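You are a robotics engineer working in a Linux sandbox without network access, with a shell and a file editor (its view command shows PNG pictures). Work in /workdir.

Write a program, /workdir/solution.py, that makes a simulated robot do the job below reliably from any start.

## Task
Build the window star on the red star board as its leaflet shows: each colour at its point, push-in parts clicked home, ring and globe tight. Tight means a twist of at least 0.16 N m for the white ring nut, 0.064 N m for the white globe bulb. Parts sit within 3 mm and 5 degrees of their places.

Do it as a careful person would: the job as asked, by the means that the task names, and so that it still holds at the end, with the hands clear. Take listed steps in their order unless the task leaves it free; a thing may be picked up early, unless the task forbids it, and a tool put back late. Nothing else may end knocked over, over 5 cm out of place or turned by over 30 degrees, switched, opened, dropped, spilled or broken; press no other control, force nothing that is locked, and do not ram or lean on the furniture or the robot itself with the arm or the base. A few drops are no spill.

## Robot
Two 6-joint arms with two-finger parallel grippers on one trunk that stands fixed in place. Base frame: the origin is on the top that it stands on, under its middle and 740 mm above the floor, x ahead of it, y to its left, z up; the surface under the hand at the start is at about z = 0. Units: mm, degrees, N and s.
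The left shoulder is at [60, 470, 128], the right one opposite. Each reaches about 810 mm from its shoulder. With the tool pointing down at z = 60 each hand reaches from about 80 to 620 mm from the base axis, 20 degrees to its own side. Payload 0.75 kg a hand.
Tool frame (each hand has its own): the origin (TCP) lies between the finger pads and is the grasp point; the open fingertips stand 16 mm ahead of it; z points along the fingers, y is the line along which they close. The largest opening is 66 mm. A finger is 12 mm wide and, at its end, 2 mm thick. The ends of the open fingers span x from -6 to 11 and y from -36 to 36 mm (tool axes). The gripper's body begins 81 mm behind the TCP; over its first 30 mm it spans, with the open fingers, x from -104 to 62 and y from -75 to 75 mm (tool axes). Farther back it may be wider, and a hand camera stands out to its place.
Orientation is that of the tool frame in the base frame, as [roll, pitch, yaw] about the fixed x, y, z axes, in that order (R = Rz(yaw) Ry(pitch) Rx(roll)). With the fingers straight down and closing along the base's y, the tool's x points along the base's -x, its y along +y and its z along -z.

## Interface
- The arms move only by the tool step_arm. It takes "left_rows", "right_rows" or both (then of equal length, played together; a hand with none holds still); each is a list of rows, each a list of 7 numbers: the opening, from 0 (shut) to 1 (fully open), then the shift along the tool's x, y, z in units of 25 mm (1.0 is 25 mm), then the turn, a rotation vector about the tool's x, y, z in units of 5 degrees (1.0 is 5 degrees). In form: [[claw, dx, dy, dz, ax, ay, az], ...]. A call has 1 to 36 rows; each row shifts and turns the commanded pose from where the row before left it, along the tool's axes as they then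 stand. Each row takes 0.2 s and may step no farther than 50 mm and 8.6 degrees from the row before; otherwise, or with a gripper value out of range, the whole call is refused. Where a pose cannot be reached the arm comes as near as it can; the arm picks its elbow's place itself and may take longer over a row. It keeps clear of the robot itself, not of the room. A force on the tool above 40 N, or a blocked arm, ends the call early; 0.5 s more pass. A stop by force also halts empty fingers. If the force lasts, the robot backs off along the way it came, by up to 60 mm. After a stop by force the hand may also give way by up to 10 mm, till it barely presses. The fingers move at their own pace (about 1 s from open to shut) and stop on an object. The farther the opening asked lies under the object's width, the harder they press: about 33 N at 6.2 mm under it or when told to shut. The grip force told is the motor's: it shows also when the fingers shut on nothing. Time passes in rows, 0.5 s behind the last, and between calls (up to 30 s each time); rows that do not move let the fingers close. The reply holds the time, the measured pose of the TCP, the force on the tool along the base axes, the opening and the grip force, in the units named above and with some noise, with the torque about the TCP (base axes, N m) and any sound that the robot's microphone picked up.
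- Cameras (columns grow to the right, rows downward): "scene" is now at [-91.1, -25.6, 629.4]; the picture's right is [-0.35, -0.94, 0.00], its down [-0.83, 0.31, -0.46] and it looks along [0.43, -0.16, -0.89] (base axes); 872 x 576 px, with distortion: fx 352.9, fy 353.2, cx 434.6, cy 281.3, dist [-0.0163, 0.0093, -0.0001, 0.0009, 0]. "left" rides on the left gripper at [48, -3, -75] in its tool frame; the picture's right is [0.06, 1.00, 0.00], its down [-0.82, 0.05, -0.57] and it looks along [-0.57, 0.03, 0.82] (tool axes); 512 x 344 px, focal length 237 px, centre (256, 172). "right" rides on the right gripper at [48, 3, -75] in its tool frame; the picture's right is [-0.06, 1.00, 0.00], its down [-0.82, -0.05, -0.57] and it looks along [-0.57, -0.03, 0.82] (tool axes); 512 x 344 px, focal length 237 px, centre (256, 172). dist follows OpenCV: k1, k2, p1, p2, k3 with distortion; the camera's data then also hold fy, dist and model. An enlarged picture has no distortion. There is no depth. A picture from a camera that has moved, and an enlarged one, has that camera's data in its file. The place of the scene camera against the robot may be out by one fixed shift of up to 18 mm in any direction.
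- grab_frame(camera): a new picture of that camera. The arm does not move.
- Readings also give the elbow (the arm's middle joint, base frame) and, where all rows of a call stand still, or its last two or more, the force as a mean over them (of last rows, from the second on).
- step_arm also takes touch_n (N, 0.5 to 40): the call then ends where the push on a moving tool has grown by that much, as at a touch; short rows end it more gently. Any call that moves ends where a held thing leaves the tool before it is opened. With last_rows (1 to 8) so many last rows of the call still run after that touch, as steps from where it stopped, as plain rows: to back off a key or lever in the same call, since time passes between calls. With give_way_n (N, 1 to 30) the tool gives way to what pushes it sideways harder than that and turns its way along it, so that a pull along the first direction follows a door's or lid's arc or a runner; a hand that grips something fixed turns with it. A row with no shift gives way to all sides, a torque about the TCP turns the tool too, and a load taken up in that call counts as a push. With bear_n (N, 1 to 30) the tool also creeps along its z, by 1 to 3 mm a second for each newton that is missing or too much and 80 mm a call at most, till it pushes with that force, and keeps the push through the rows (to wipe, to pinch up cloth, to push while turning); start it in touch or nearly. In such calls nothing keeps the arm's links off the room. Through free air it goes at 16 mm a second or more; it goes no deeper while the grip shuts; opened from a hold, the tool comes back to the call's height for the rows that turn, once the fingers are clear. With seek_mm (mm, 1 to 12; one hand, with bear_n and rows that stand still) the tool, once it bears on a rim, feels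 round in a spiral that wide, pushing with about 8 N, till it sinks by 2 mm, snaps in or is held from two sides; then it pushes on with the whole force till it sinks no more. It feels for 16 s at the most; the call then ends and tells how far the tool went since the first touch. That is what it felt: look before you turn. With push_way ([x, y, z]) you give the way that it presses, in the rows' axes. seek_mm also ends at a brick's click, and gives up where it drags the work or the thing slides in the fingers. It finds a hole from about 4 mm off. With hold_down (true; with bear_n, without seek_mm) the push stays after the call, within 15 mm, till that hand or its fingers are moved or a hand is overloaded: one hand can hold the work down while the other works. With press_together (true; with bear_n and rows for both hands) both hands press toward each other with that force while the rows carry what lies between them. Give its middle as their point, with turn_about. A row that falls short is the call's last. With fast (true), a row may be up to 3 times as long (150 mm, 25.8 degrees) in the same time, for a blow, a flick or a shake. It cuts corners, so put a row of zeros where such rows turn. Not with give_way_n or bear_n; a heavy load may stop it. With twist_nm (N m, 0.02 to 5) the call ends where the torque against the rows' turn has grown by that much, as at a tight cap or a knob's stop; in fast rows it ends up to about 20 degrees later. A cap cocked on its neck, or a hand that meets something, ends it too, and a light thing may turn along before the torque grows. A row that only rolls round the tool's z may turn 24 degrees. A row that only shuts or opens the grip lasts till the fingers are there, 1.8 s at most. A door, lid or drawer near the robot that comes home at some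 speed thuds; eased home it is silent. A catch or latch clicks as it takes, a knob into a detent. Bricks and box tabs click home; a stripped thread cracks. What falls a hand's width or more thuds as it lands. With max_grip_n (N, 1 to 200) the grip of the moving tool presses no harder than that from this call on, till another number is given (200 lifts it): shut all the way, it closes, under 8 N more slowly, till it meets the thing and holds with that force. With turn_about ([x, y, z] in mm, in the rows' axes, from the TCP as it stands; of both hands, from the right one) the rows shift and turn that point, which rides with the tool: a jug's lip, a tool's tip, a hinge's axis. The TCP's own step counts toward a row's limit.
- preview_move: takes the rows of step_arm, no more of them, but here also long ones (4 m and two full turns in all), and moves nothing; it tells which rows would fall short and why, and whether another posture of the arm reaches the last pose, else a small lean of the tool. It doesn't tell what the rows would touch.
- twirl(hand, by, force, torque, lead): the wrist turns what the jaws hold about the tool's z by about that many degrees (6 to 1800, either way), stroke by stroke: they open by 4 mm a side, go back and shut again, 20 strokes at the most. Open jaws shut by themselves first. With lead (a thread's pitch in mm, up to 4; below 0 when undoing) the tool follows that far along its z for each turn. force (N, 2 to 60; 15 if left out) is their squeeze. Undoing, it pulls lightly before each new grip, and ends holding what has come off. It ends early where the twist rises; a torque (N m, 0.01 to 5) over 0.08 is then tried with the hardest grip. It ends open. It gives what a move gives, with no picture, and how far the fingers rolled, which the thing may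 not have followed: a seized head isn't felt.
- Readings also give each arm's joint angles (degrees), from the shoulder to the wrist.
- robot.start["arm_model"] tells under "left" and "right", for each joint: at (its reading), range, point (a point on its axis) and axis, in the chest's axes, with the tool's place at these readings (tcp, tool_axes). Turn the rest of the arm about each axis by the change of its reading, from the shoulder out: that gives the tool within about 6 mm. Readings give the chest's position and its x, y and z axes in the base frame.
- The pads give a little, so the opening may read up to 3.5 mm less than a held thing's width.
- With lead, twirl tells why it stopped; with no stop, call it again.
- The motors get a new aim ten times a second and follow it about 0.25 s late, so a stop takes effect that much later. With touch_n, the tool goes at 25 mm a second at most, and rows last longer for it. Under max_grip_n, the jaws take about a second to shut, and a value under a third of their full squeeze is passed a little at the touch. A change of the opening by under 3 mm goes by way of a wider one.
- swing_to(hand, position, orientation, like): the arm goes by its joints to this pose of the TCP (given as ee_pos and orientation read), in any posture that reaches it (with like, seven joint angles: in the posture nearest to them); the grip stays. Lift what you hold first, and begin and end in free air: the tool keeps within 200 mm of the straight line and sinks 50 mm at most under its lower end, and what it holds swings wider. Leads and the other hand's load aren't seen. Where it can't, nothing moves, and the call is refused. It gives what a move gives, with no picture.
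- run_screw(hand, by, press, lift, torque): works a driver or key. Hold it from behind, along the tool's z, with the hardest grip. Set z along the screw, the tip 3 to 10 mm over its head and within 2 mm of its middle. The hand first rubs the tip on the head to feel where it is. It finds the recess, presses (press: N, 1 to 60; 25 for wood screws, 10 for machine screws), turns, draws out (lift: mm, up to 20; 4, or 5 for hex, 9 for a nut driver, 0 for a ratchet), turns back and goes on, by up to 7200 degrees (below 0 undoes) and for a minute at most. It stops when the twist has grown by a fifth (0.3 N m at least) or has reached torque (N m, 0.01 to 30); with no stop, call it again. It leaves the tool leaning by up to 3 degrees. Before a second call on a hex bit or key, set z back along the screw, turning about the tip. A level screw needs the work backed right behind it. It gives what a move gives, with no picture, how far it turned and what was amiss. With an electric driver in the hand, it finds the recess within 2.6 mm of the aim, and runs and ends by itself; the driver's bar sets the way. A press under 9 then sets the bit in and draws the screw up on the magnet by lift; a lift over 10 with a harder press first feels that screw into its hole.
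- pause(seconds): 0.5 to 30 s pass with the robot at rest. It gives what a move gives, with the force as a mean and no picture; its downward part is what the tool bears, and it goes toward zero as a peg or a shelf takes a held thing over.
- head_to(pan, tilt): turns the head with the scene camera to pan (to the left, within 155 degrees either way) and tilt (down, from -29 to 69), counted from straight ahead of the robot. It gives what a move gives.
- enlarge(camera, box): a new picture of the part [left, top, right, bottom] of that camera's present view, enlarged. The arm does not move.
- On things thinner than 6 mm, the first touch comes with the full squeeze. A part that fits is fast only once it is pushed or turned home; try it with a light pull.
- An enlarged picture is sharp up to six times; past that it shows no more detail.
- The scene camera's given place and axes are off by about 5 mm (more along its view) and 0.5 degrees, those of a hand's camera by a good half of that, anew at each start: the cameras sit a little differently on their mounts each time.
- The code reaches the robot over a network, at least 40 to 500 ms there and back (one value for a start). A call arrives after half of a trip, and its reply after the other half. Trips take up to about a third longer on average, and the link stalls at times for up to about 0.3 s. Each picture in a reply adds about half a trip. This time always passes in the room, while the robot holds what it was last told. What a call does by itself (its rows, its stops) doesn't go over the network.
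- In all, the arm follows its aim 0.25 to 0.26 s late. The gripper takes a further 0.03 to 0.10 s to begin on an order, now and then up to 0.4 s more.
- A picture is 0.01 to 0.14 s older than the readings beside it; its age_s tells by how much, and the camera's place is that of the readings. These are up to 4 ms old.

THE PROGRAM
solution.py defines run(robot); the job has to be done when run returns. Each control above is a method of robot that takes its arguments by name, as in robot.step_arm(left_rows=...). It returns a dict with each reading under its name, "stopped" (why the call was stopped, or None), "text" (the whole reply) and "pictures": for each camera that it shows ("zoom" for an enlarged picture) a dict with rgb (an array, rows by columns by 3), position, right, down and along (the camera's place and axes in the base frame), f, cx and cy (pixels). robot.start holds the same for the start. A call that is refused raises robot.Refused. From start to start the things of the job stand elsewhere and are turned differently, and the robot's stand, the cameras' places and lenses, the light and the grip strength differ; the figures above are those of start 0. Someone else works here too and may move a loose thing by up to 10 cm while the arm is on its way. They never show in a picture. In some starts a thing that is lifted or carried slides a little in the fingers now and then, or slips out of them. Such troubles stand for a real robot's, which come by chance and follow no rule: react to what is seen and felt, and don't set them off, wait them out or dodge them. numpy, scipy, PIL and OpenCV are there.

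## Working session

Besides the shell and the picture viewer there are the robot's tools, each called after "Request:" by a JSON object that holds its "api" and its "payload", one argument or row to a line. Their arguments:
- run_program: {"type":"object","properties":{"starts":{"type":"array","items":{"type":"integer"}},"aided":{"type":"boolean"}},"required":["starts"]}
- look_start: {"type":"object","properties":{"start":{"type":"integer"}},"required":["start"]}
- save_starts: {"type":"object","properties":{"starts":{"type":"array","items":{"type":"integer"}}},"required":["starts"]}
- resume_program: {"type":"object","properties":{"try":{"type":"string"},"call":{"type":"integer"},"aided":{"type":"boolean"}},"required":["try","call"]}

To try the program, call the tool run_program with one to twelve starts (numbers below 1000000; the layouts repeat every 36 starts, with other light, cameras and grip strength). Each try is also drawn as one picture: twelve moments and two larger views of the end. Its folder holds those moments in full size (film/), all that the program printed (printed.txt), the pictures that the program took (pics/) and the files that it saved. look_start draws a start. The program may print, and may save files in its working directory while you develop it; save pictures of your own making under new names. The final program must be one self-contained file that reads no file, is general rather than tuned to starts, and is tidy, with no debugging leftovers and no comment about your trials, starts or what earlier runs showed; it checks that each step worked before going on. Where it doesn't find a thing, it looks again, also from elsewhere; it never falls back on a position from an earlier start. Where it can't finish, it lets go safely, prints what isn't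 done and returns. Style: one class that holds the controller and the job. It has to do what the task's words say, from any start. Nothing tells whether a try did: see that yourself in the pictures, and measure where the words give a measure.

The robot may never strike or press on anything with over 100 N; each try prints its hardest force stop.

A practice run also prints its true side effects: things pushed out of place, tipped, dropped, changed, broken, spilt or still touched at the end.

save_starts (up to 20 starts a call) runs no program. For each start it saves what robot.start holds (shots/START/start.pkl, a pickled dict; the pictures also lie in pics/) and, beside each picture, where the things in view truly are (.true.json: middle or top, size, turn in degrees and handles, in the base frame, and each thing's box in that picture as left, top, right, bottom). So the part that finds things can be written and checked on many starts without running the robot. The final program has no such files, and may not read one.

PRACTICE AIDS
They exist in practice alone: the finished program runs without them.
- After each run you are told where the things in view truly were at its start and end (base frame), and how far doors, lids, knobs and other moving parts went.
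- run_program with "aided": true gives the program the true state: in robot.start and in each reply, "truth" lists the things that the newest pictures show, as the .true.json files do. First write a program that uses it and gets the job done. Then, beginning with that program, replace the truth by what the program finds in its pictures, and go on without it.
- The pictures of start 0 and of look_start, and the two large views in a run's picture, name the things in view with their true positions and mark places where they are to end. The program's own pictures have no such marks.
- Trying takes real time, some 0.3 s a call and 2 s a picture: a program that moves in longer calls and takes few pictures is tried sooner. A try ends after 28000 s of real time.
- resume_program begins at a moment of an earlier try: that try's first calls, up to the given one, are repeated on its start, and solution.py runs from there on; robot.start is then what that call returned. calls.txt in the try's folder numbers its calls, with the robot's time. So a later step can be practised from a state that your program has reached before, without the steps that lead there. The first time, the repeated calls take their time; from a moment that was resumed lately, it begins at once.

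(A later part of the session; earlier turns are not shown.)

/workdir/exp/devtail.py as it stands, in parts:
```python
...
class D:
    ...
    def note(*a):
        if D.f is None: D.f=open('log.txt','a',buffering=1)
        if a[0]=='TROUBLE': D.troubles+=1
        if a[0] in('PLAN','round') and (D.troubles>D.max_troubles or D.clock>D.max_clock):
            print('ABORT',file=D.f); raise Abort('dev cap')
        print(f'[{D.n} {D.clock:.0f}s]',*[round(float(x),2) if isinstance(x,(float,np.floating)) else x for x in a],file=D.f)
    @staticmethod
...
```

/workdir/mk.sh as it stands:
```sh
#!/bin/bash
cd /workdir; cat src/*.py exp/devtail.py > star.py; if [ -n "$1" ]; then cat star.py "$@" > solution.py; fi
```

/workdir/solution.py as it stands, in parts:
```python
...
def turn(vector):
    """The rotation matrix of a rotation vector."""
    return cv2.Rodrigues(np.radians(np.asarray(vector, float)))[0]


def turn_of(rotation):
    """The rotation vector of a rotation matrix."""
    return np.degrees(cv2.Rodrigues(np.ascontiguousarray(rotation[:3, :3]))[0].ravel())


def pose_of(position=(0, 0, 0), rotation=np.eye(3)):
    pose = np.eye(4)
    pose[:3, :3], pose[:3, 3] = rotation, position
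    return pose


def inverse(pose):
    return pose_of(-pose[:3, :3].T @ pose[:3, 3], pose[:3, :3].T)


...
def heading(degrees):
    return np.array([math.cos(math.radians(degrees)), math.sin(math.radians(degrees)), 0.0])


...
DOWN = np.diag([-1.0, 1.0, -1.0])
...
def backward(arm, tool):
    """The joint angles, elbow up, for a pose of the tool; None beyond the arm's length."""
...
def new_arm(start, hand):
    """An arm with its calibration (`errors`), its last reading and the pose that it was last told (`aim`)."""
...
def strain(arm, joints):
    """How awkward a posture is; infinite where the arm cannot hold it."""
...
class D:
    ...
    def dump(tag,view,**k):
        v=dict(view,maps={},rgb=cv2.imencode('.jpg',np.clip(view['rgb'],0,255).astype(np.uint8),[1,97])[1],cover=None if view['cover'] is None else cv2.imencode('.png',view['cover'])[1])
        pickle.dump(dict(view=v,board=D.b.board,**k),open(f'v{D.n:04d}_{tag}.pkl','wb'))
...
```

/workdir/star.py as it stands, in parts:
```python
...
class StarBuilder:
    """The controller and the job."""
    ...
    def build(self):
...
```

```bash
cd /workdir && cat src/fb_find.py && cat exp/band2.py && cat exp/sumlog.py && cat exp/show.py && cat exp/lg.sh
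```

```text
# ---------------------------------------------------------------- finding parts

# The colour that gives a part away, the share of its outline that usually shows, and the angles
# from the upright at which it rests by itself and at which it may lean on something.
LOOKS = {
    "star": ("gold", 0.9, (0,), ()),
    "globe": ("white", 1.1, (0, 70, 180), (125,)),
    "holder": ("white", 0.65, (0, 98, 180), (75,)),
    "nut": ("white", 0.68, (0,), (30, 55, 90)),
    **{colour: (colour, 0.66, (0, 86), (45, 72, 100)) for colour in BULB_COLOURS},
    "sleeve": ("green", 0.78, (0, 96, 180), (70, 120)),
    "cup": ("silver", 0.58, (0, 180), (22, 45, 90, 150)),
    "fuse": ("glass", 1.0, (90,), (55, 125)),
}


def off_bench(room, points):
    """How far points lie beyond the table's free top: behind the leaflets, the walls or the basket."""
    local = carry(inverse(room["board"]), points)
    x, y = local[..., 0], local[..., 1]
    behind = np.minimum((local - X * LEAFLET_FOOT) @ turn(Y * LEAFLET_LEAN) @ X, y - LEAFLET_END + 10)
    return np.max([behind, WALL - y, y - 435, -440 - x, x - 365], axis=0)


def rests(room, kind, pose, eye):
    """The pose slid along the line of sight onto each level, as (how far it floats or cuts in, pose); the best first."""
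    hull, ray, found = carry(pose, SHAPES[kind]["hull"]), pose[:3, 3] - eye, []
    foot = hull[hull[:, 2] < hull[:, 2].min() + 2].mean(axis=0)
    for level in (room["deck"], MAT_TOP, 0.0):
        shift = ray * (level - hull[:, 2].min()) / min(ray[2], -1)
        gaps = floor_gaps(room, np.r_[[foot], hull] + shift)
        found.append((max(gaps[0], -gaps.min()), shifted(pose, shift)))
    return sorted(found, key=lambda rest: rest[0])


def edge_maps(view):
    """For each of eight directions, how near each pixel is to an edge that faces that way."""
    if "edges" not in view["maps"]:
        smooth = cv2.GaussianBlur(view["rgb"], (0, 0), 0.6)
        right, down = cv2.Sobel(smooth, -1, 1, 0, scale=1 / 8), cv2.Sobel(smooth, -1, 0, 1, scale=1 / 8)
        doubled = ((right + 1j * down) ** 2).sum(axis=2)
        strength = ramp(np.sqrt(np.abs(doubled)) / (12 + 0.15 * smooth.mean(axis=2)), 0.08, 0.35) * (view["cover"] == 0)
        maps = [(strength * np.maximum(np.cos(np.angle(doubled) - math.tau * k / 8), 0) ** 2).astype(np.float32)
                for k in range(8)]
        view["maps"]["edges"] = np.array([cv2.GaussianBlur(edges, (0, 0), 0.8) for edges in maps])
    return view["maps"]["edges"]


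def seeds_of(view, colour, open_ground):
    """The pixels round which a colour gathers, the strongest first."""
    blur, least = {"gold": (25, 0.4), "silver": (3, 0.08), "glass": (3, 0.3)}.get(colour, (4, 0.3))
    shade = cv2.GaussianBlur(colour_map(view, colour) * (open_ground & (view["cover"] == 0)), (0, 0), blur)
    pixels = np.argwhere((shade > least) & (shade == cv2.dilate(shade, np.ones((21, 21)))))
    return [pixel[::-1] for pixel in sorted(pixels, key=lambda pixel: -shade[tuple(pixel)])[:14]]


def ways_to_rest(kind, tilts):
    if kind == "star":
        return [turn(Z * yaw) for yaw in range(0, 72, 4)]
    span = 180 if kind == "fuse" else 360
    return [turn(Z * yaw) @ turn(Y * tilt) for tilt in tilts
            for yaw in np.linspace(0, span, round(17 * math.sin(math.radians(tilt))) + 1, False)]


def guesses_at(view, kind, seed, rotations):
    """For each rotation, the pose near a seed that suits a coarse view best, with its score; the best first."""
    edges, width = edge_maps(view), view["rgb"].shape[1]
    shifts, guesses = np.array(list(itertools.product(range(-22, 23, 2), repeat=2))), []

    def pick(maps, pixels, layers=0):
        places = np.round(pixels).astype(int) @ [1, width] + layers * edges[0].size
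        return maps.take(places + (shifts @ [1, width])[:, None], mode="clip")

    for rotation in rotations:
        pose = pose_of(seed, rotation)
        points, tangents, normals, colours = outline(SHAPES[kind], carry(inverse(pose), view["pose"][:3, 3]))
        pixels = project(view, carry(pose, points))
        across = across_edges(view, carry(pose, points), tangents @ rotation.T, normals @ rotation.T)
        hits = pick(edges, pixels, np.round(np.arctan2(across[:, 1], across[:, 0]) * 16 / math.tau).astype(int) % 8)
        scores, painted = hits.mean(axis=1), (colours != "inner") & (colours != "any")
        for colour in set(colours[painted]):
            inside, outside = (pick(colour_map(view, colour), (pixels + way * across)[colours == colour]) for way in (-2.5, 2.5))
            scores += 0.6 * (inside - 0.5 * outside).sum(axis=1) / painted.sum()
        if kind == "globe":
            scores += (hits[:, ~painted] - 0.15).sum(axis=1) / 80
        centre = on_level(view, project(view, seed) + shifts[scores.argmax()], seed[2])
        guesses.append((scores.max(), pose_of(centre, rotation)))
    return sorted(guesses, key=lambda guess: -guess[0])


def merit(view, kind, found):
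    """How well a fit shows that the part is there: about 1 for a part in plain sight."""
    if found["count"] < 15:
        return 0.0
    edges, matched, pose = found["edges"], found["matched"], found["pose"]
    painted = (edges["colours"] != "inner") & (edges["colours"] != "any")
    sides = np.round(np.arctan2(*edges["across"].T) * 6 / math.tau).astype(int) % 6
    score = np.average(matched, weights=1 / (np.bincount(sides)[sides] + 8))
    if kind == "fuse":
        aside = unit(np.cross(pose[:3, 2], pose[:3, 3] - view["pose"][:3, 3]))
        spots = [[carry(pose, Z * z) + aside * y for y in (-6, -1.8, 0, 1.8, 6)] for z in (-20, *range(-14, 15, 2), 20)]
        glass = sample(colour_map(view, "glass"), project(view, spots))
        bar = glass[1:-1, 1:4].max(axis=1).mean() - glass[:, [0, 4]].mean() - 0.7 * glass[[0, -1], 1:4].mean()
        score = ramp(bar, 0.2, 1) * ramp(glass[4:-4, 1:4].mean(), 0.2, 0.6) * (0.8 + 0.4 * score)
    elif kind == "cup":
        disc = [heading(angle) * radius for angle in range(0, 360, 15) for radius in (10, 13, 16)]
        score *= ramp(sample(colour_map(view, "silver"), project(view, carry(pose, disc))).mean(), 0.01, 0.08)
    elif painted.any():
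        if kind == "globe":
            score = matched[painted].mean() + max((matched[~painted] - 0.3).sum() / 120, -0.03)
        inside = edges["pixels"] - 2 * edges["scale"][:, None] * edges["across"]
        fill = [sample(colour_map(view, colour), inside[edges["colours"] == colour]) for colour in set(edges["colours"][painted])]
        score *= ramp(np.concatenate(fill).mean(), 0.1, 0.5)
    return score * ramp(len(painted) / edges["total"], 0.3, 0.7) / LOOKS[kind][1]


def settle(room, view, kind, pose):
    """Fits a guess to the view."""
    eye, tilt = view["pose"][:3, 3], angle_between(Z, pose[:3, 2])
    lean_doubt = 12 if round(tilt) in LOOKS[kind][3] else 0.3 if abs(pose[2, 2]) > 0.995 or kind == "fuse" else 5
    finest = max(spreads_for(kind)[-1], 1.3 / scale_at(view, pose[:3, 3]))
    for spreads in ([3, 2, 1.5, 1.2], [1.2, finest]):
        found = fit([view], SHAPES[kind], rests(room, kind, pose, eye)[0][1], [5, 5, 1.5, lean_doubt, lean_doubt, 12], spreads)
        pose = found["pose"]
    tilt = angle_between(Z, pose[:3, 2])
    if kind != "star":
        pose = axis_pose(pose[:3, 3], Z if tilt < 8 else -Z if tilt > 172 else pose[:3, 2])
    score = merit(view, kind, found) + 0.08 * any(abs(tilt - rest) < 8 for rest in LOOKS[kind][2])
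    hull = carry(pose, SHAPES[kind]["hull"])
    score *= ramp(off_bench(room, hull).max(), 16, 8)
    levels = rests(room, kind, pose, eye)
    score *= 1 - 0.2 * ramp(levels[0][0], 2.5, 6)
    if kind == "fuse" and abs(tilt - 90) > 8 and (abs(tilt - 90) > 48 or floor_gaps(room, pose[None, :3, 3])[0] > 8):
        score *= 0.5
    return {"kind": kind, "pose": levels[0][1], "merit": score, "placed": False,
            "others": [other for misfit, other in levels[1:] if misfit < 3.5]}


def recognise(room, view, kind, ray, tilts):
    """The best fit of a part near a line of sight."""
    eye, reach = view["pose"][:3, 3], {"star": 190, "fuse": 44}.get(kind, 62)
    seed = eye + ray * (8 + 0.8 * SHAPES[kind]["high"] * (kind != "fuse") - eye[2]) / min(ray[2], -0.1)
    guesses = guesses_at(cut(view, seed, reach, 62 / reach), kind, seed, ways_to_rest(kind, tilts))
    fine, fits, best = cut(view, seed, reach, min(scale_at(view, seed), 2.5)), [], {"merit": 0.0}
    for rank, (score, pose) in enumerate(guesses):
        if score < 0.25 or best["merit"] > 1.05:
            break
        promising = rank < (2 if best["merit"] < 0.45 else 8 if best["merit"] < 0.9 else 4) and score > guesses[0][0] - 0.15
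        if promising or pose[2, 2] > 0.99 and kind != "star":
            fits.append(settle(room, fine, kind, pose))
            best = max(fits, key=lambda part: part["merit"])
    for part in fits:
        if part["merit"] > max(best["merit"] - 0.25, 0.5) and all(differ(kind, part["pose"], pose) for pose in (best["pose"], *best["others"])):
            best["others"].append(part["pose"])
    return best


def likeliest(fits, prior):
    """The fit with the most edges to show for it, counting a change from the prior pose against it."""
    def evidence(found):
        change = np.linalg.norm(step_between(prior, found["pose"]) / [4, 4, 4, 2, 2, 2])
        return found["count"] * (1 - 0.33 / max(found["share"], 0.01)) - 2.5 * math.log1p(change ** 2) ** 0.5 - change / 5

    return max(fits, key=evidence)


def swivelled(view, found, prior):
    """A fit of the globe with its screw tried in all nearby directions about its ball."""
    ball = pose_of(Z * HOLDS["globe"]["height"])
    starts = [found["pose"] @ ball @ pose_of(0 * X, turn([*angles, 0])) @ inverse(ball)
              for angles in itertools.product(range(-35, 36, 7), repeat=2) if math.hypot(*angles) < 38]
    return likeliest([found] + [fit([view], SHAPES["globe"], start, [2, 2, 2, 3, 3, 3], [0.7, 0.35]) for start in starts], prior)


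def refit(view, kind, pose):
    """Fits a part to a close view, near the pose that it is thought to have; returns (merit, pose)."""
    def rating(found):
        return merit(view, kind, found) - 0.02 * max(np.linalg.norm(found["pose"][:3, 3] - centre) - 3, 0)

    centre, reach, upright = pose[:3, 3], 190 if kind == "star" else 44, abs(pose[2, 2]) > 0.995
    rotations = [turn(Z * yaw) @ pose[:3, :3] for yaw in ([0] if upright else range(-40, 41, 10))]
    guesses = guesses_at(cut(view, centre, reach, 70 / reach), kind, centre, rotations)
    doubt = [4, 4, 1, 0.3, 0.3, 8] if upright else [4, 4, 1, 5, 5, 8]
    found = max((fit([view], SHAPES[kind], guess, doubt, spreads_for(kind)) for _, guess in guesses[:3]), key=rating)
    if kind == "globe" and not upright:
        found = swivelled(view, found, found["pose"])
    return rating(found), seated(kind, pose, [found["pose"]])


def fit_held(view, kind, held):
    """Fits a part to a view in the tool's frame; it may have slid or turned between the fingers."""
    shape = dict(SHAPES[kind], paint=[(0, "any")]) if kind == "fuse" else SHAPES[kind]
    pinch, spreads = pose_of(HOLDS[kind]["pinch"]), spreads_for(kind)
    starts = [pinch @ pose_of(Z * slide, turn(Y * angle)) @ inverse(pinch) @ held
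              for slide, angle in ((0, 0), (6, 0), (-5, 0), (0, 12), (0, -12), (0, 25), (0, -25), (0, 40), (0, -40))]
    fits = [fit([view], shape, start, [3, 2, 2, 3, 3, 3], spreads) for start in starts]
    found = likeliest([fit([view], shape, held, [3, 2, 2, 1, 0.03, 1], spreads), *fits], held)
    return swivelled(view, found, held) if kind == "globe" else found


def differ(kind, first, second):
    """Whether two poses of a part call for different grips."""
    angle = angle_between(first[:3, 2], second[:3, 2])
    return np.linalg.norm(first[:3, 3] - second[:3, 3]) > 8 or (min(angle, 180 - angle) if kind == "fuse" else angle) > 10


def in_full_view(view, part):
    return in_picture(view, project(view, carry(part["pose"], SHAPES[part["kind"]]["hull"])), 0).all()


def find_parts(room, view, kinds, known):
    """The parts of these kinds that a view shows in full, apart from the known ones; upright ones are tried first."""
    view = dict(view, cover=view["cover"].copy())
    for part in known:
        if part["kind"] != "star":
            cover_up(view, SHAPES[part["kind"]], part["pose"], 2)
    small, parts = shrunk(view, min(0.8 / scale_at(view, middle_of(view)), 1)), []
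    pixels = np.indices(small["cover"].shape)[::-1].transpose(1, 2, 0)
    low, high = ((off_bench(room, points) < -3) & (scale_at(view, points) > 0.5)
                 for points in (on_level(small, pixels, 6), on_level(small, pixels, 50)))
    for upright in (True, False):
        for colour in dict.fromkeys(LOOKS[kind][0] for kind in LOOKS if kind in kinds):
            for pixel in seeds_of(small, colour, low if colour in ("white", "silver", "glass") else high):
                if small["cover"][pixel[1], pixel[0]]:
                    continue
                best = max((recognise(room, view, kind, rays_of(small, pixel), (LOOKS[kind][2] + LOOKS[kind][3])[:1 if upright else None])
                            for kind in kinds if LOOKS[kind][0] == colour), key=lambda part: part["merit"])
                D.seen.append((colour, upright, on_level(small, pixel, 15), best))  #dev
                if best["merit"] > (0.98 if upright else 0.55) and not any(overlap(best, other) for other in known):
                    parts += [best] * bool(in_full_view(view, best))
                    for picture in (view, small) * bool(best["merit"] > 0.75):
                        cover_up(picture, SHAPES[best["kind"]], best["pose"], 2)
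    return distinct(parts)


def distinct(parts):
    """The best of each group of finds that claim one place, the best first."""
    parts = sorted(parts, key=lambda part: -part["merit"])
    return [part for rank, part in enumerate(parts) if not any(overlap(part, other) for other in parts[:rank])]


def overlap(part, other):
    return np.linalg.norm(part["pose"][:3, 3] - other["pose"][:3, 3]) < 12


import sys,re; sys.path[:0]=['/workdir']
from dev import *
import star as S
A=[]
for s in (0,4,5,7,9,10,11,12,13,14):
  for hand in ('right','left'):
    run=f'022_start{s}'; C=calls(run); st=pickle.load(open(f'shots/{s}/start.pkl','rb')); arm=S.new_arm(st,hand)
    low={int(m.group(1)) for m in re.finditer(r'\[(\d+) \d+s\] +lower',open(f'runs/{run}/log.txt').read())}
    R=[]; last=None
    for i,(n,k,r,e) in enumerate(C):
        if 'clock' not in r: continue
        P=S.read_pose(r,hand); q=S.backward(arm,P)
        w=lambda q:S.carry(S.forward(arm,q),-S.Z*arm['hand']); J=np.array([(w(q+d)-w(q))*10 for d in .1*np.eye(6)[:3]])
        tau=-np.degrees(J@r[hand+'_wrist_force'])/1000
        if last is not None and hand+'_rows' in k and not r['stopped']:
            if (i+1 in low or i+2 in low or i+3 in low): R.append([*(q-last[0])[:3],*tau])
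            rows=np.array(k[hand+'_rows'])
            if len(rows)==1:
                dq=S.backward(arm,last[2]@S.pose_of(rows[0,1:4]*25,S.turn(rows[0,4:]*5)))-q
                A.append([*dq[:3],*(tau-last[1])])
        last=q,tau,P
    R=np.array(R)
    if hand=='right' or s<5: print(s,hand,[(round(np.median(R[R[:,j]<-.15,3+j]),2),round(np.median(R[R[:,j]>.15,3+j]),2)) for j in range(3)].__repr__().replace('np.float64',''))
A=np.array(A); ims=[]
for j in range(3):
    m=abs(A[:,j])>.6; print(j,np.median(A[m,3+j]/A[m,j]),m.sum()); ims.append(plot([A[:,[j,3+j]]],lim=([-6,-15],[3,6])))
save('a',grid(ims,3))
import sys,re
# usage: sumlog.py RUN starts...  -> only steps that were not clean
run=sys.argv[1]
for s in sys.argv[2:]:
    out=[]; cur=[]; 
    for l in open(f'/workdir/runs/{run}_start{s}/log.txt'):
        m=re.match(r'\[(\d+) (\d+)s\] +(.*)',l)
        if not m: cur.append(l.strip()[:20]); continue
        n,t,r=m.groups(); w=r.split()
        if w[0]=='PLAN': cur.append(f"@{n} {w[1]}({float(w[3]):.0f} t{'/'.join(re.search(r'tilts (\d+) (\d+) (\d+)',r).groups())}{'' if 'rest None' in r else ' >'})")
        elif w[0]=='PRESSED': cur.append(f"p{float(w[3]):.0f}{'!' if w[4]!='0' else ''}")
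        elif w[0]=='TROUBLE': cur.append('T:'+('blocked' if 'blocked' in r else 'force' if 'limit' in r else ''.join(w[-3:]).replace(' ','')[:12] if 'left the tool' not in r else 'dropped'))
        elif w[0]=='AGAIN': cur.append('again:'+w[1])
        elif w[0]=='>' and 'heard' in r:
            h=re.search(r"'heard': '([^']*)'",r).group(1)
            if h!='snap' or (cur and cur[-1].startswith('again')): cur.append(f'<{h}@{n}>')
        elif w[0]=='STATE' and w[1]=='DONE':
            if len(cur)>2: out.append(' '.join(cur))
            cur=[]
        elif w[0]=='END': cur.append(f'END {t}s')
    print(f'{s}:',' | '.join(out+[' '.join(cur)])[:1100])
import sys; sys.path[:0]=['/workdir']
from dev import *
C=calls(sys.argv[1]); h=sys.argv[4] if len(sys.argv)>4 else 'right'
for i in range(int(sys.argv[2])-1,int(sys.argv[3])):
    n,k,r,e=C[i]
    if 'clock' in r:
        rows=np.array(k.get(h+'_rows',[[0]*7]))
        print(i+1,len(rows),(rows[:,1:4].sum(0)*25).round(1),np.array(r[h+'_ee_pos']),np.array(r[h+'_orientation']).round(),np.array(r[h+'_wrist_force']).round(),r[h+'_gripper_width'],r.get('heard') or '',e[h][1][1:3],e[h][2][:3].round(1),(r['stopped'] or '')[:20])
#!/bin/bash
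# lg.sh RUN from to [pattern-to-drop]
awk -v a=$2 -v b=$3 '{n=substr($1,2)+0; if(n>=a&&n<=b)print}' /workdir/runs/$1/log.txt | grep -vE "${4:-lower|STATE|SURVEY|fingers \[|sight}" | sed -E 's/ +/ /g' | cut -c1-${5:-150}
```

```bash
cd /workdir && cat src/d_fit.py && cat dev.py
```

```text
# ---------------------------------------------------------------- pictures


def picture_pose(picture):
    axes = np.array([picture["right"], picture["down"], picture["along"]], float).T
    left, _, right = np.linalg.svd(axes)
    return pose_of(picture["position"], left @ right)


def make_view(picture, pose, balance=np.ones(3)):
    """A picture with its camera's pose; `cover` marks the pixels that are left out of fits."""
    return {
        "rgb": picture["rgb"].astype(np.float32) * np.asarray(balance, np.float32),
        "pose": pose,
        "f": picture["f"],
        "centre": np.array([picture["cx"], picture["cy"]]) - 0.5,
        "maps": {},
        "cover": np.zeros(picture["rgb"].shape[:2], np.uint8),
    }


def project(view, points):
    seen = (np.asarray(points, float) - view["pose"][:3, 3]) @ view["pose"][:3, :3]
    return seen[..., :2] / np.maximum(seen[..., 2:], 1.0) * view["f"] + view["centre"]


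def rays_of(view, pixels):
    flat = (np.asarray(pixels, float) - view["centre"]) / view["f"]
    return unit(np.concatenate([flat, np.ones_like(flat[..., :1])], axis=-1) @ view["pose"][:3, :3].T)


def on_level(view, pixels, height):
    rays, eye = rays_of(view, pixels), view["pose"][:3, 3]
    return eye + rays * (height - eye[2]) / np.minimum(rays[..., 2:], -1e-3)


def middle_of(view):
    return on_level(view, np.array(view["cover"].shape[::-1]) / 2, 15)


def scale_at(view, points):
    """Pixels to the mm."""
    return view["f"] / np.maximum((points - view["pose"][:3, 3]) @ view["pose"][:3, 2], 30)


def shrunk(view, factor):
    """The view at a lower resolution."""
    rgb = cv2.resize(view["rgb"], None, fx=factor, fy=factor, interpolation=cv2.INTER_AREA)
    cover = cv2.resize(view["cover"], rgb.shape[1::-1], interpolation=cv2.INTER_NEAREST)
    return dict(view, rgb=rgb, cover=cover, maps={}, f=view["f"] * factor, centre=(view["centre"] + 0.5) * factor - 0.5)


def cut(view, centre, radius, scale):
    """A square of the view round a point, at so many pixels to the mm."""
    half = math.ceil(radius * scale_at(view, centre))
    corner = np.round(project(view, centre)) - half
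    shift, size = np.c_[np.eye(2), -corner], (2 * half, 2 * half)
    square = dict(view, centre=view["centre"] - corner, cover=cv2.warpAffine(view["cover"], shift, size, borderValue=255),
                  rgb=cv2.warpAffine(view["rgb"], shift, size, flags=cv2.INTER_NEAREST, borderMode=cv2.BORDER_REPLICATE))
    return shrunk(square, scale / scale_at(view, centre))


def in_picture(view, pixels, margin=3):
    rows, columns = view["rgb"].shape[:2]
    return (pixels >= margin).all(axis=-1) & (pixels <= [columns - 1 - margin, rows - 1 - margin]).all(axis=-1)


def sample(image, pixels):
    """The image's values at a row or a grid of pixels."""
    grid = np.asarray(pixels, np.float32)
    values = cv2.remap(image, grid if grid.ndim == 3 else grid[None], None, cv2.INTER_LINEAR,
                       borderMode=cv2.BORDER_REPLICATE)
    return values if grid.ndim == 3 else values[0]


def across_edges(view, points, tangents, normals):
    """The directions in the picture that cross these edges outwards."""
    pixels = project(view, points)
    across = unit(project(view, points + 0.1 * tangents) - pixels)[:, ::-1] * [-1, 1]
    across[((project(view, points + 0.1 * normals) - pixels) * across).sum(axis=1) < 0] *= -1
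    return across


def find_edges(view, shape, pose, spread, by_colour):
    """Searches across the shape's outline for edges, about three spreads (mm) to either side."""
    eye = view["pose"][:3, 3]
    points, tangents, normals, colours = outline(shape, carry(inverse(pose), eye))
    points, tangents, normals = carry(pose, points), tangents @ pose[:3, :3].T, normals @ pose[:3, :3].T
    keep = in_picture(view, project(view, points)) & ((points - eye) @ view["pose"][:3, 2] > 20)
    if keep.any():
        keep &= sample(view["cover"], project(view, points)) == 0
    if keep.sum() < 3:
        return None
    points, tangents, normals, colours = points[keep], tangents[keep], normals[keep], colours[keep]
    pixels = project(view, points)
    across = across_edges(view, points, tangents, normals)
    along = across[:, ::-1] * [1, -1]

    seen = (points - eye) @ view["pose"][:3, :3]
    scale = view["f"] / seen[:, 2]
    gain = np.c_[across, -(across * seen[:, :2]).sum(axis=1) / seen[:, 2]] @ view["pose"][:3, :3].T * scale[:, None]
    jacobian = np.c_[gain, np.radians(np.cross(points - pose[:3, 3], gain))]

    width = max(spread * np.median(scale), 1.0)
    offsets = np.linspace(-1, 1, 41) * (3 * width + 4)
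    pitch = offsets[1] - offsets[0]
    grid = pixels[:, None] + across[:, None] * offsets[None, :, None]
    blur = max(0.8 / pitch, 0.8)
    strip = sum(sample(view["rgb"], grid + along[:, None] * shift) for shift in (-1.2, 0, 1.2)) / 3
    slope = gaussian_filter1d(strip, blur, axis=1, order=1) * blur
    strength = np.linalg.norm(slope, axis=2) / (12 + 0.15 * strip.mean(axis=(1, 2)))[:, None]
    for colour in set(colours) - {"inner", "any"}:
        chosen = colours == colour
        shade = sample(colour_map(view, colour), grid[chosen])
        if by_colour or colour == "glass":
            strength[chosen] = -5 * blur * gaussian_filter1d(shade, blur, axis=1, order=1)
        else:
            drop = -2.5 * 3 * blur * gaussian_filter1d(shade, 3 * blur, axis=1, order=1)
            strength[chosen] *= np.clip(0.3 + 2 * drop, 0.3, 1)
    strength = np.maximum(strength - 0.06, 0) * in_picture(view, grid, 1)
    strength *= cv2.dilate(sample(view["cover"], grid), np.ones((1, 5))) == 0

    before, peak, after = strength[:, :-2], strength[:, 1:-1], strength[:, 2:]
    is_peak = (peak > before) & (peak >= after)
    places = offsets[1:-1] + pitch * 0.5 * (before - after) / np.minimum(before - 2 * peak + after, -1e-6) * is_peak
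    power = peak ** 2 * is_peak
    quality = power / (power + 0.02 + 0.25 * power.max(axis=1, keepdims=True))
    return {"jacobian": jacobian, "places": places, "quality": quality, "width": width, "colours": colours,
            "pixels": pixels, "across": across, "scale": scale, "total": len(keep)}


def fit(views, shape, pose, doubt, spreads, prior=None):
    """Moves a shape until its outline lies on the edges in the views.

    doubt holds the standard deviations of the prior pose (shift, turn), spreads the falling
    search widths in mm. The result holds the pose, its information matrix, and the share and
    number of outline points that found an edge.
    """
    prior = pose if prior is None else prior
    stiffness = np.diag(np.asarray(doubt, float) ** -2) if np.ndim(doubt) == 1 else doubt
    for stage, spread in enumerate(spreads):
        found = [find_edges(view, shape, pose, spread, stage < len(spreads) - 2) for view in views]
        found = [edges for edges in found if edges is not None]
        if not found:
            return {"pose": pose, "information": np.zeros((6, 6)), "share": 0.0, "count": 0.0}
        step = np.zeros(6)
        for narrowing in (1.0, 0.8, 0.6, 0.5):
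            information, pull, matched = np.zeros((6, 6)), -stiffness @ step_between(prior, pose), []
            for edges in found:
                jacobian, width = edges["jacobian"], max(edges["width"] * narrowing, 0.7)
                misses = edges["places"] - (jacobian @ step)[:, None]
                weights = edges["quality"] / (1 + 0.5 * (misses / width) ** 2) ** 2
                best = np.arange(len(weights)), weights.argmax(axis=1)
                weight = weights[best] / width ** 2
                information += jacobian.T @ (jacobian * weight[:, None])
                pull += jacobian.T @ (weight * edges["places"][best])
                matched.append(np.minimum(weights[best] / 0.6, 1))
            step = np.linalg.solve(information + stiffness, pull)
        pose = moved(pose, step)
    matched = np.concatenate(matched)
    return {"pose": pose, "information": information, "share": matched.mean(), "count": matched.sum(),
            "matched": matched, "edges": found[0]}


def weight_of(found, floor):
    """How much a fit counts: its information, but no surer than the standard deviations in floor."""
    covariance = 4 * np.linalg.inv(found["information"] + 1e-6 * np.eye(6)) + np.diag(np.square(floor))
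    return np.linalg.inv(covariance)


def blobs(mask, smallest):
    """The pixels of each patch of a mask, the largest first."""
    count, labels, stats, _ = cv2.connectedComponentsWithStats(mask.astype(np.uint8))
    patches = []
    for label in sorted(range(1, count), key=lambda label: -stats[label, cv2.CC_STAT_AREA]):
        left, top, width, height, area = stats[label]
        if area >= smallest:
            patches.append(np.argwhere(labels[top:top + height, left:left + width] == label)[:, ::-1] + [left, top])
    return patches


def finger_corners(opening):
    """The outline of each finger as the hand's camera sees it, in the tool's frame."""
    corners = np.array([(-32.5, 8.7, -70), (-1.2, 0, 15.8), (8.6, 0, 15.8), (8.6, 2, 15.8), (15.9, 18.2, -21),
                        (15.9, 120, -21), (-32.5, 120, -70)])
    return [(corners + Y * opening / 2) * [1, side, 1] for side in (1, -1)]


def finger_drawing(opening):
    return drawing([(start + (end - start) * share, unit(end - start), X + Y, "any")
                    for corners in finger_corners(opening)
                    for start, end in (corners[[1, 0]], corners[[1, 2]], corners[[3, 4]])
                    for share in np.linspace(0.15, 0.7, 10)])


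def finger_cover(view, tool, opening):
    cover = np.zeros(view["rgb"].shape[:2], np.uint8)
    for corners in finger_corners(opening):
        pixels = np.round(project(view, carry(tool, corners))).astype(np.int32)
        cv2.fillPoly(cover, [pixels], 255)
        cv2.polylines(cover, [pixels], True, 255, round(view["f"] / 35))
    return cover


def cover_up(view, shape, pose, margin=0.0):
    """Leaves out of later fits all that a thing hides."""
    points = outline(shape, carry(inverse(pose), view["pose"][:3, 3]))[0]
    hull = cv2.convexHull(np.round(project(view, carry(pose, points))).astype(np.int32))
    if (pose[:3, 3] - view["pose"][:3, 3]) @ view["pose"][:3, 2] > 30:
        cv2.fillPoly(view["cover"], [hull], 255)
        cv2.polylines(view["cover"], [hull], True, 255, 1 + round(2 * margin * scale_at(view, pose[:3, 3])))


def spreads_for(kind):
    """The search widths for fitting a part from close by; fluted rims are matched loosely."""
    return [3, 2, 1.2, 0.8, 0.8] if kind in ("nut", "cup") else [3, 2, 1, 0.5, 0.35]


import json, pickle, numpy as np, cv2, glob, os
from scipy.spatial.transform import Rotation as Rot
np.set_printoptions(precision=2, suppress=True, linewidth=170)
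def load(path):
    p=json.load(open(path.replace('.png','.json')))
    for k in ('position','right','down','along'): p[k]=np.array(p[k])
    p['rgb']=cv2.imread(path)[:,:,::-1].copy()
    return p
def camR(p): return np.array([p['right'],p['down'],p['along']]).T
def onplane(p,uv,z):
    uv=np.atleast_2d(uv).astype(float)
    d=np.c_[(uv[:,0]-p['cx'])/p['f'],(uv[:,1]-p['cy'])/p.get('fy',p['f']),np.ones(len(uv))]@camR(p).T
    return p['position']+d*((z-p['position'][2])/d[:,2])[:,None]
def proj(p,X):
    c=(np.atleast_2d(X)-p['position'])@camR(p)
    return np.c_[c[:,0]/c[:,2]*p['f']+p['cx'],c[:,1]/c[:,2]*p.get('fy',p['f'])+p['cy']]
def save(name,rgb): cv2.imwrite(f'/workdir/tmp/{name}.png',np.ascontiguousarray(rgb[:,:,::-1]) if rgb.ndim==3 else rgb)
def grid(ims,cols,w=None):
    if w: ims=[cv2.resize(i,(w,int(i.shape[0]*w/i.shape[1])),interpolation=cv2.INTER_AREA) for i in ims]
    h=max(i.shape[0] for i in ims); ww=max(i.shape[1] for i in ims)
    out=np.zeros((h*((len(ims)+cols-1)//cols),ww*cols,3),np.uint8)
    for k,i in enumerate(ims):
        if i.ndim==2: i=np.dstack([i]*3)
        out[k//cols*h:k//cols*h+i.shape[0],k%cols*ww:k%cols*ww+i.shape[1]]=i
    return out
def overlay(view,items,zoom=1,box=None):
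    import star as S
    im=np.clip(view['rgb'],0,255).astype(np.uint8); o=np.zeros(2)
    if box is not None:
        c=np.round(S.project(view,box[0])).astype(int); h=int(box[1]*view['f']/np.linalg.norm(view['pose'][:3,3]-box[0]))
        im=cv2.copyMakeBorder(im,2000,2000,2000,2000,0)[c[1]-h+2000:c[1]+h+2000,c[0]-h+2000:c[0]+h+2000]; o=c-h; zoom=box[2]/(2*h)
        if im.shape[0]!=2*h or im.shape[1]!=2*h: return np.zeros((box[2],box[2],3),np.uint8)
    im=cv2.resize(im,None,fx=zoom,fy=zoom,interpolation=cv2.INTER_CUBIC)
    for it in items:
        sh,pose=it[:2]; col=it[2] if len(it)>2 else (255,0,255)
        P,T,N,C=S.outline(sh,S.carry(S.inverse(pose),view['pose'][:3,3])); P=S.carry(pose,P)
        if view.get('cover') is not None and len(P): k=S.sample(view['cover'],S.project(view,P))==0; P=P[k]; C=C[k]
        for uv,c in zip((S.project(view,P)-o+.5)*zoom-.5,C):
            if abs(uv).max()<5000: cv2.circle(im,tuple(int(v*16) for v in uv),14,(0,255,255) if c=='inner' else col,-1,cv2.LINE_AA,4)
    return im
def kindof(name):
    w=name.split()
    return {'globe':'globe','push-in':w[0]}.get(w[1],w[-1])
def calls(run):
    out=[]
    with open(f'/workdir/runs/{run}/calls.pkl','rb') as f:
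        while True:
            try: out.append(pickle.load(f))
            except EOFError: return out
def plot(series,w=420,h=300,lim=None,line=False,title=''):
    im=np.full((h,w,3),255,np.uint8); A=np.concatenate(series)
    lo,hi=(A.min(0),A.max(0)) if lim is None else map(np.array,lim)
    f=lambda p:((np.array(p)-lo)/(hi-lo)*[w-20,-(h-20)]+[10,h-10]).astype(int)
    cv2.line(im,tuple(f([lo[0],0])),tuple(f([hi[0],0])),(200,200,200)); cv2.line(im,tuple(f([0,lo[1]])),tuple(f([0,hi[1]])),(200,200,200))
    for k,s in enumerate(series):
        c=[(220,0,0),(0,0,220),(0,150,0),(200,120,0),(150,0,150),(0,150,150)][k%6]
        if line: cv2.polylines(im,[f(s).astype(np.int32)],False,c,1,cv2.LINE_AA)
        for p in f(s): cv2.circle(im,tuple(p),1,c,-1)
    cv2.putText(im,f'{title} x {lo[0]:.1f}..{hi[0]:.1f} y {lo[1]:.1f}..{hi[1]:.1f}',(5,14),0,.45,(0,0,0),1,cv2.LINE_AA); cv2.rectangle(im,(0,0),(w-1,h-1),(0,0,0))
    return im
def ortho(view,c,half,z,res=2,step=20):
    import star as S
    hx,hy=(half,half) if np.isscalar(half) else half
    xs=c[0]+hx-(np.arange(int(2*hx*res))+.5)/res; ys=c[1]+hy-(np.arange(int(2*hy*res))+.5)/res
    P=np.stack(np.broadcast_arrays(xs[:,None],ys[None],z),-1)
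    im=np.clip(255*(S.sample(view['rgb'],S.project(view,P))/220)**.7,0,255).astype(np.uint8)
    for x in range(-1000,1000,step):
        for y in range(-1000,1000,step):
            cv2.circle(im,(int((hy-y)*res),int((hx-x)*res)),2 if x%100==0 and y%100==0 else 1,(255,0,255) if x and y else (0,255,255),-1)
    return im
def dumps(run,pat='*',half=36,px=400,cols=4,name='a',maxn=20):
    import star as S
    ims=[]
    for f in sorted(sum([glob.glob(f'/workdir/runs/{run}/v{p}.pkl') for p in pat.split()],[]))[:maxn]:
        d=undump(f); k=f[:-4].split('_')[-1]; d['view']['rgb']=255*(d['view']['rgb']/230)**.7
        im=overlay(d['view'],[(d.get('shape') or S.SHAPES[k],d['pose'])],box=(d['pose'][:3,3],half if k!='star' else 130,px)); im=cv2.resize(im,(px,px))
        cv2.putText(im,f.split('start')[-1][:-4],(3,14),0,.5,(255,255,0),1,cv2.LINE_AA); ims.append(im)
    save(name,grid(ims,cols))
def undump(f):
    d=pickle.load(open(f,'rb')); v=d['view']
    if v['rgb'].ndim<3:
        v['rgb']=cv2.imdecode(v['rgb'],1)
        if v['cover'] is not None: v['cover']=cv2.imdecode(v['cover'],0)
    if v['cover'] is None: v['cover']=np.zeros(v['rgb'].shape[:2],np.uint8)
    v['rgb']=v['rgb'].astype(np.float32); return d
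def survey(s):
    d=pickle.load(open(f'/workdir/data/s{s}.pkl','rb'))
    for v in d['views']: v['rgb']=cv2.imdecode(v['rgb'],1).astype(np.float32); v['cover']=np.zeros(v['rgb'].shape[:2],np.uint8)
    for t in d['truth']: t['kind']=kindof(t['name']); t['p']=(d['board']@np.r_[np.array(t['centre'])-[373.3,-84.7,0],1])[:3]
    return d
def bestview(d,p):
    import star as S
    return min(d['views'][1:],key=lambda v:(np.abs(S.project(v,p)-[436,288])/[436,288]).max())
def multi(specs,half=40,px=300,cols=5,name='a',prior=False):
    import star as S
    ims=[]
    for spec in specs.split():
        run,pat=spec.split(':'); run=run.replace('.','_start')
        for f in sorted(glob.glob(f'/workdir/runs/{run}/v{pat}*.pkl')):
            d=undump(f); k=f[:-4].split('_')[-1]; d['view']['rgb']=255*(d['view']['rgb']/230)**.7
            if k=='tile': continue
            sh=d.get('shape') or S.SHAPES[k]
            im=overlay(d['view'],[(sh,d['pose'])]+([(sh,d['prior'],(0,255,0))] if prior and 'prior' in d else []),box=(d['pose'][:3,3],half if k!='star' else 130,px)); im=cv2.resize(im,(px,px))
            cv2.putText(im,f.split('start')[-1][:-4],(3,14),0,.5,(255,255,0),1,cv2.LINE_AA); ims.append(im)
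    save(name,grid(ims,cols))
```

```bash
cd /workdir && cp -r src src_022 && python - <<'E'
import re
p='exp/devtail.py'; s=open(p).read()
s=s.replace("if a[0] in('PLAN','round') and (D.troubles>D.max_troubles or D.clock>D.max_clock):","if a[0] in('PLAN','round','TROUBLE') and (D.troubles>D.max_troubles or D.clock>D.max_clock):")
s=s.replace("print('ABORT',file=D.f)","_print('ABORT',file=D.f)").replace("        print(f'[{D.n}","        _print(f'[{D.n}")
s+='''
import builtins, traceback
_print=builtins.print
def dev_run(robot,body=lambda robot:StarBuilder(robot).build()):
    global print
    print=lambda *a:D.note('PRINT',*a)
    try: body(robot)
    except Abort: _print('ABORT')
    except Exception: _print(traceback.format_exc()[-600:]); D.note('CRASH',traceback.format_exc())
run=dev_run
'''
open(p,'w').write(s)
E
python exp/sumlog.py 022 12 0; ls exp | tr '\n' ' '; cat exp/plan1.py
```

```text
12: @14 fuse(9 t90/23/20) T:notgohome @63 fuse(1 t90/0/0) p0! | @509 cup(1 t0/0/0) T:onthepart @528 cup(1 t0/0/0) p0 | @603 cup(1 t0/0/0) T:onthepart @622 cup(2 t0/15/15) p1 | @726 blue(2 t0/15/15) p2 T:force @808 blue(15 t87/3/4 >) @831 blue(11 t86/31/55) p1! | END 1352s
0: @12 fuse(23 t90/24/0 >) T:force @35 fuse(24 t90/24/0 >) T:force @49 fuse(27 t90/24/0 >) T:force @75 fuse(0 t90/0/0) T:whereitwas @94 fuse(4 t90/0/0) @96 fuse(3 t100/15/0) T:onthepart @123 fuse(8 t90/0/0) T:whereitwas @166 fuse(13 t90/20/20) p1! | @737 red(4 t0/25/25) p1! <pop@772> again:red <snap@783> | @829 orange(1 t0/15/15) p2 p2 p2 p2 p2 p2 T:notgohome @1014 orange(16 t87/3/4 >) @1037 orange(11 t86/31/55) p1! | END 1746s
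band.py band2.py band3.py base.py cal1.py det1.py devtail.py e1.py e10.py e11.py e12.py e2.py e3.py e4.py e5.py e6.py e6a.py e7.py e8.py e9.py fails.py fing.py fit1.py geo1.py geo2.py held1.py kin.py lg.sh none.py plan1.py plan2.py pops.py prof.py prof2.py resid.py show.py stiff.py stiff2.py sumlog.py import sys,time,os; sys.path[:0]=['/workdir']; os.chdir('/workdir/tmp')
from dev import *
import star as S, collections
class R: pass
for s in sys.argv[1:]:
    f=f'/workdir/data/p{s}.pkl'
    d=survey(s)
    if not os.path.exists(f):
        room=dict(board=d['board'],deck=23); P=[]
        for i,v in enumerate(d['views']):
            sure=[p for p in P if p['merit']>.88]; need=collections.Counter(q['kind'] for q in S.STEPS)-collections.Counter(q['kind'] for q in sure)
            P=S.distinct(P+S.find_parts(room,v,[k for k in need if (k=='star')==(i==0)],sure))
        pickle.dump(P,open(f,'wb'))
    P=pickle.load(open(f,'rb')); r=R(); r.start=pickle.load(open(f'/workdir/shots/{s}/start.pkl','rb')); b=S.StarBuilder(r); b.board=d['board']
    need=collections.Counter(q['kind'] for q in S.STEPS)
    for p in P:
        need[p['kind']]-=1
        if need[p['kind']]>=0 or p['merit']>.88: b.parts.append(p)
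    off=d['board'][:3,3]-[373.3,-84.7,0]
    for a in b.arms.values(): a['errors'][9:12]=off
    out=[]; T=time.time()
    for place in S.STEPS:
        for k in range(4):
            if not b.loose(place['kind']): out.append('NO '+place['kind']); break
            t=time.time()
            try: plan=b.choose(place)
            except S.Trouble as e: out.append(f"FAIL {place['kind']}"); break
            part=plan['part']; tl=[round(S.angle_between(a[:3,2],-S.Z)) for a in (-part['pose'],part['pose']@plan['grip'],plan['put'])]
            if plan['cost']>6 or plan['hand']=='left': out.append(f"{part['kind']}{plan['hold']['opening']}:{plan['hand'][0]}{plan['cost']:.0f}{tl}{'>' if plan['rest'] is not None else ''}({time.time()-t:.0f}s)")
            if plan['rest'] is None: part.update(placed=True,place=place,pose=plan['goal']); break
            part['pose']=plan['rest']
    print(s,f'{time.time()-T:.0f}s',' '.join(out),flush=True)
```

```bash
cd /workdir && cp solution.py solution_022.py && cat > exp/e13.py <<'E'
def run(robot):
    arm=new_arm(robot.start,'right'); P=arm['read']; out=[]
    rng=np.random.default_rng(0)
    t0=time.time()
    for i in range(700):
        r=rng.uniform(70,260); a=rng.uniform(-40,110); z=rng.uniform(15,130)
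        tool=pose_of(arm['shoulder']*[1,1,0]+heading(a)*r+Z*z, turn(Z*rng.uniform(0,360))@turn(Y*rng.choice([0,0,15,-15,25,-25,35,-35]))@DOWN)
        q=backward(arm,tool)
        if strain(arm,q)==math.inf: continue
        st=inverse(P)@tool
        try: rep=robot.preview_move(right_rows=[np.r_[1,st[:3,3]/25,turn_of(st)/5].tolist()])
        except robot.Refused as e: rep={'text':'REF '+str(e)}
        out.append((tool,q,{k:v for k,v in rep.items() if k!='pictures'}))
        if time.time()-t0>240: break
    pickle.dump(out,open('prev.pkl','wb')); print(len(out))
E
./mk.sh exp/e13.py
```

```text
(no output)
```

Request:
{"api": "run_program", "payload": {
  "starts": [12],
  "aided": true
}}

```text
start 12: the program ran to its end; ended at 125 s after 649 calls; force stops 0; side effects: none; picture: runs/023_start12/film.png
truly, at the start (base frame, mm): gold star middle [401.0, 236.0, 19.0], turned -90.0 degrees; silver reflector cup middle [227.0, -523.0, 13.0], turned 22.0 degrees; silver reflector cup middle [322.0, -509.0, 18.0], turned -67.0 degrees; silver reflector cup middle [177.0, -307.0, 7.0], turned 10.0 degrees; silver reflector cup middle [208.0, -446.0, 7.0], turned -118.0 degrees; silver reflector cup middle [450.0, -253.0, 18.0], turned -108.0 degrees; glass fuse middle [244.0, 148.0, 14.0], turned -46.0 degrees; white lamp holder middle [216.0, -368.0, 25.0], turned -116.0 degrees; white ring nut middle [379.0, -407.0, 17.0], turned -5.0 degrees; white globe bulb middle [363.0, -326.0, 41.0], turned 5.0 degrees; green lamp sleeve middle [184.0, 41.0, 20.0], turned -3.0 degrees; yellow push-in bulb middle [233.0, -204.0, 18.0], turned 153.0 degrees; green lamp sleeve middle [337.0, -255.0, 31.0], turned 9.0 degrees; red push-in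 bulb middle [427.0, -341.0, 38.0], turned -100.0 degrees; green lamp sleeve middle [184.0, -132.0, 20.0], turned -16.0 degrees; blue push-in bulb middle [456.0, -481.0, 38.0], turned -97.0 degrees
truly, at the end (base frame, mm): gold star middle [401.0, 236.0, 19.0], turned -90.0 degrees; silver reflector cup middle [227.0, -523.0, 13.0], turned 22.0 degrees; silver reflector cup middle [322.0, -509.0, 18.0], turned -67.0 degrees; silver reflector cup middle [177.0, -307.0, 7.0], turned 10.0 degrees; silver reflector cup middle [208.0, -446.0, 7.0], turned -118.0 degrees; silver reflector cup middle [450.0, -253.0, 18.0], turned -108.0 degrees; glass fuse middle [244.0, 148.0, 14.0], turned -46.0 degrees; white lamp holder middle [216.0, -368.0, 25.0], turned -116.0 degrees; white ring nut middle [379.0, -407.0, 17.0], turned -5.0 degrees; white globe bulb middle [363.0, -326.0, 41.0], turned 5.0 degrees; green lamp sleeve middle [184.0, 41.0, 20.0], turned -3.0 degrees; yellow push-in bulb middle [233.0, -204.0, 18.0], turned 153.0 degrees; green lamp sleeve middle [337.0, -255.0, 31.0], turned 9.0 degrees; red push-in bulb middle [427.0, -341.0, 38.0], turned -100.0 degrees; green lamp sleeve middle [184.0, -132.0, 20.0], turned -16.0 degrees; blue push-in bulb middle [456.0, -481.0, 38.0], turned -97.0 degrees
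649
```

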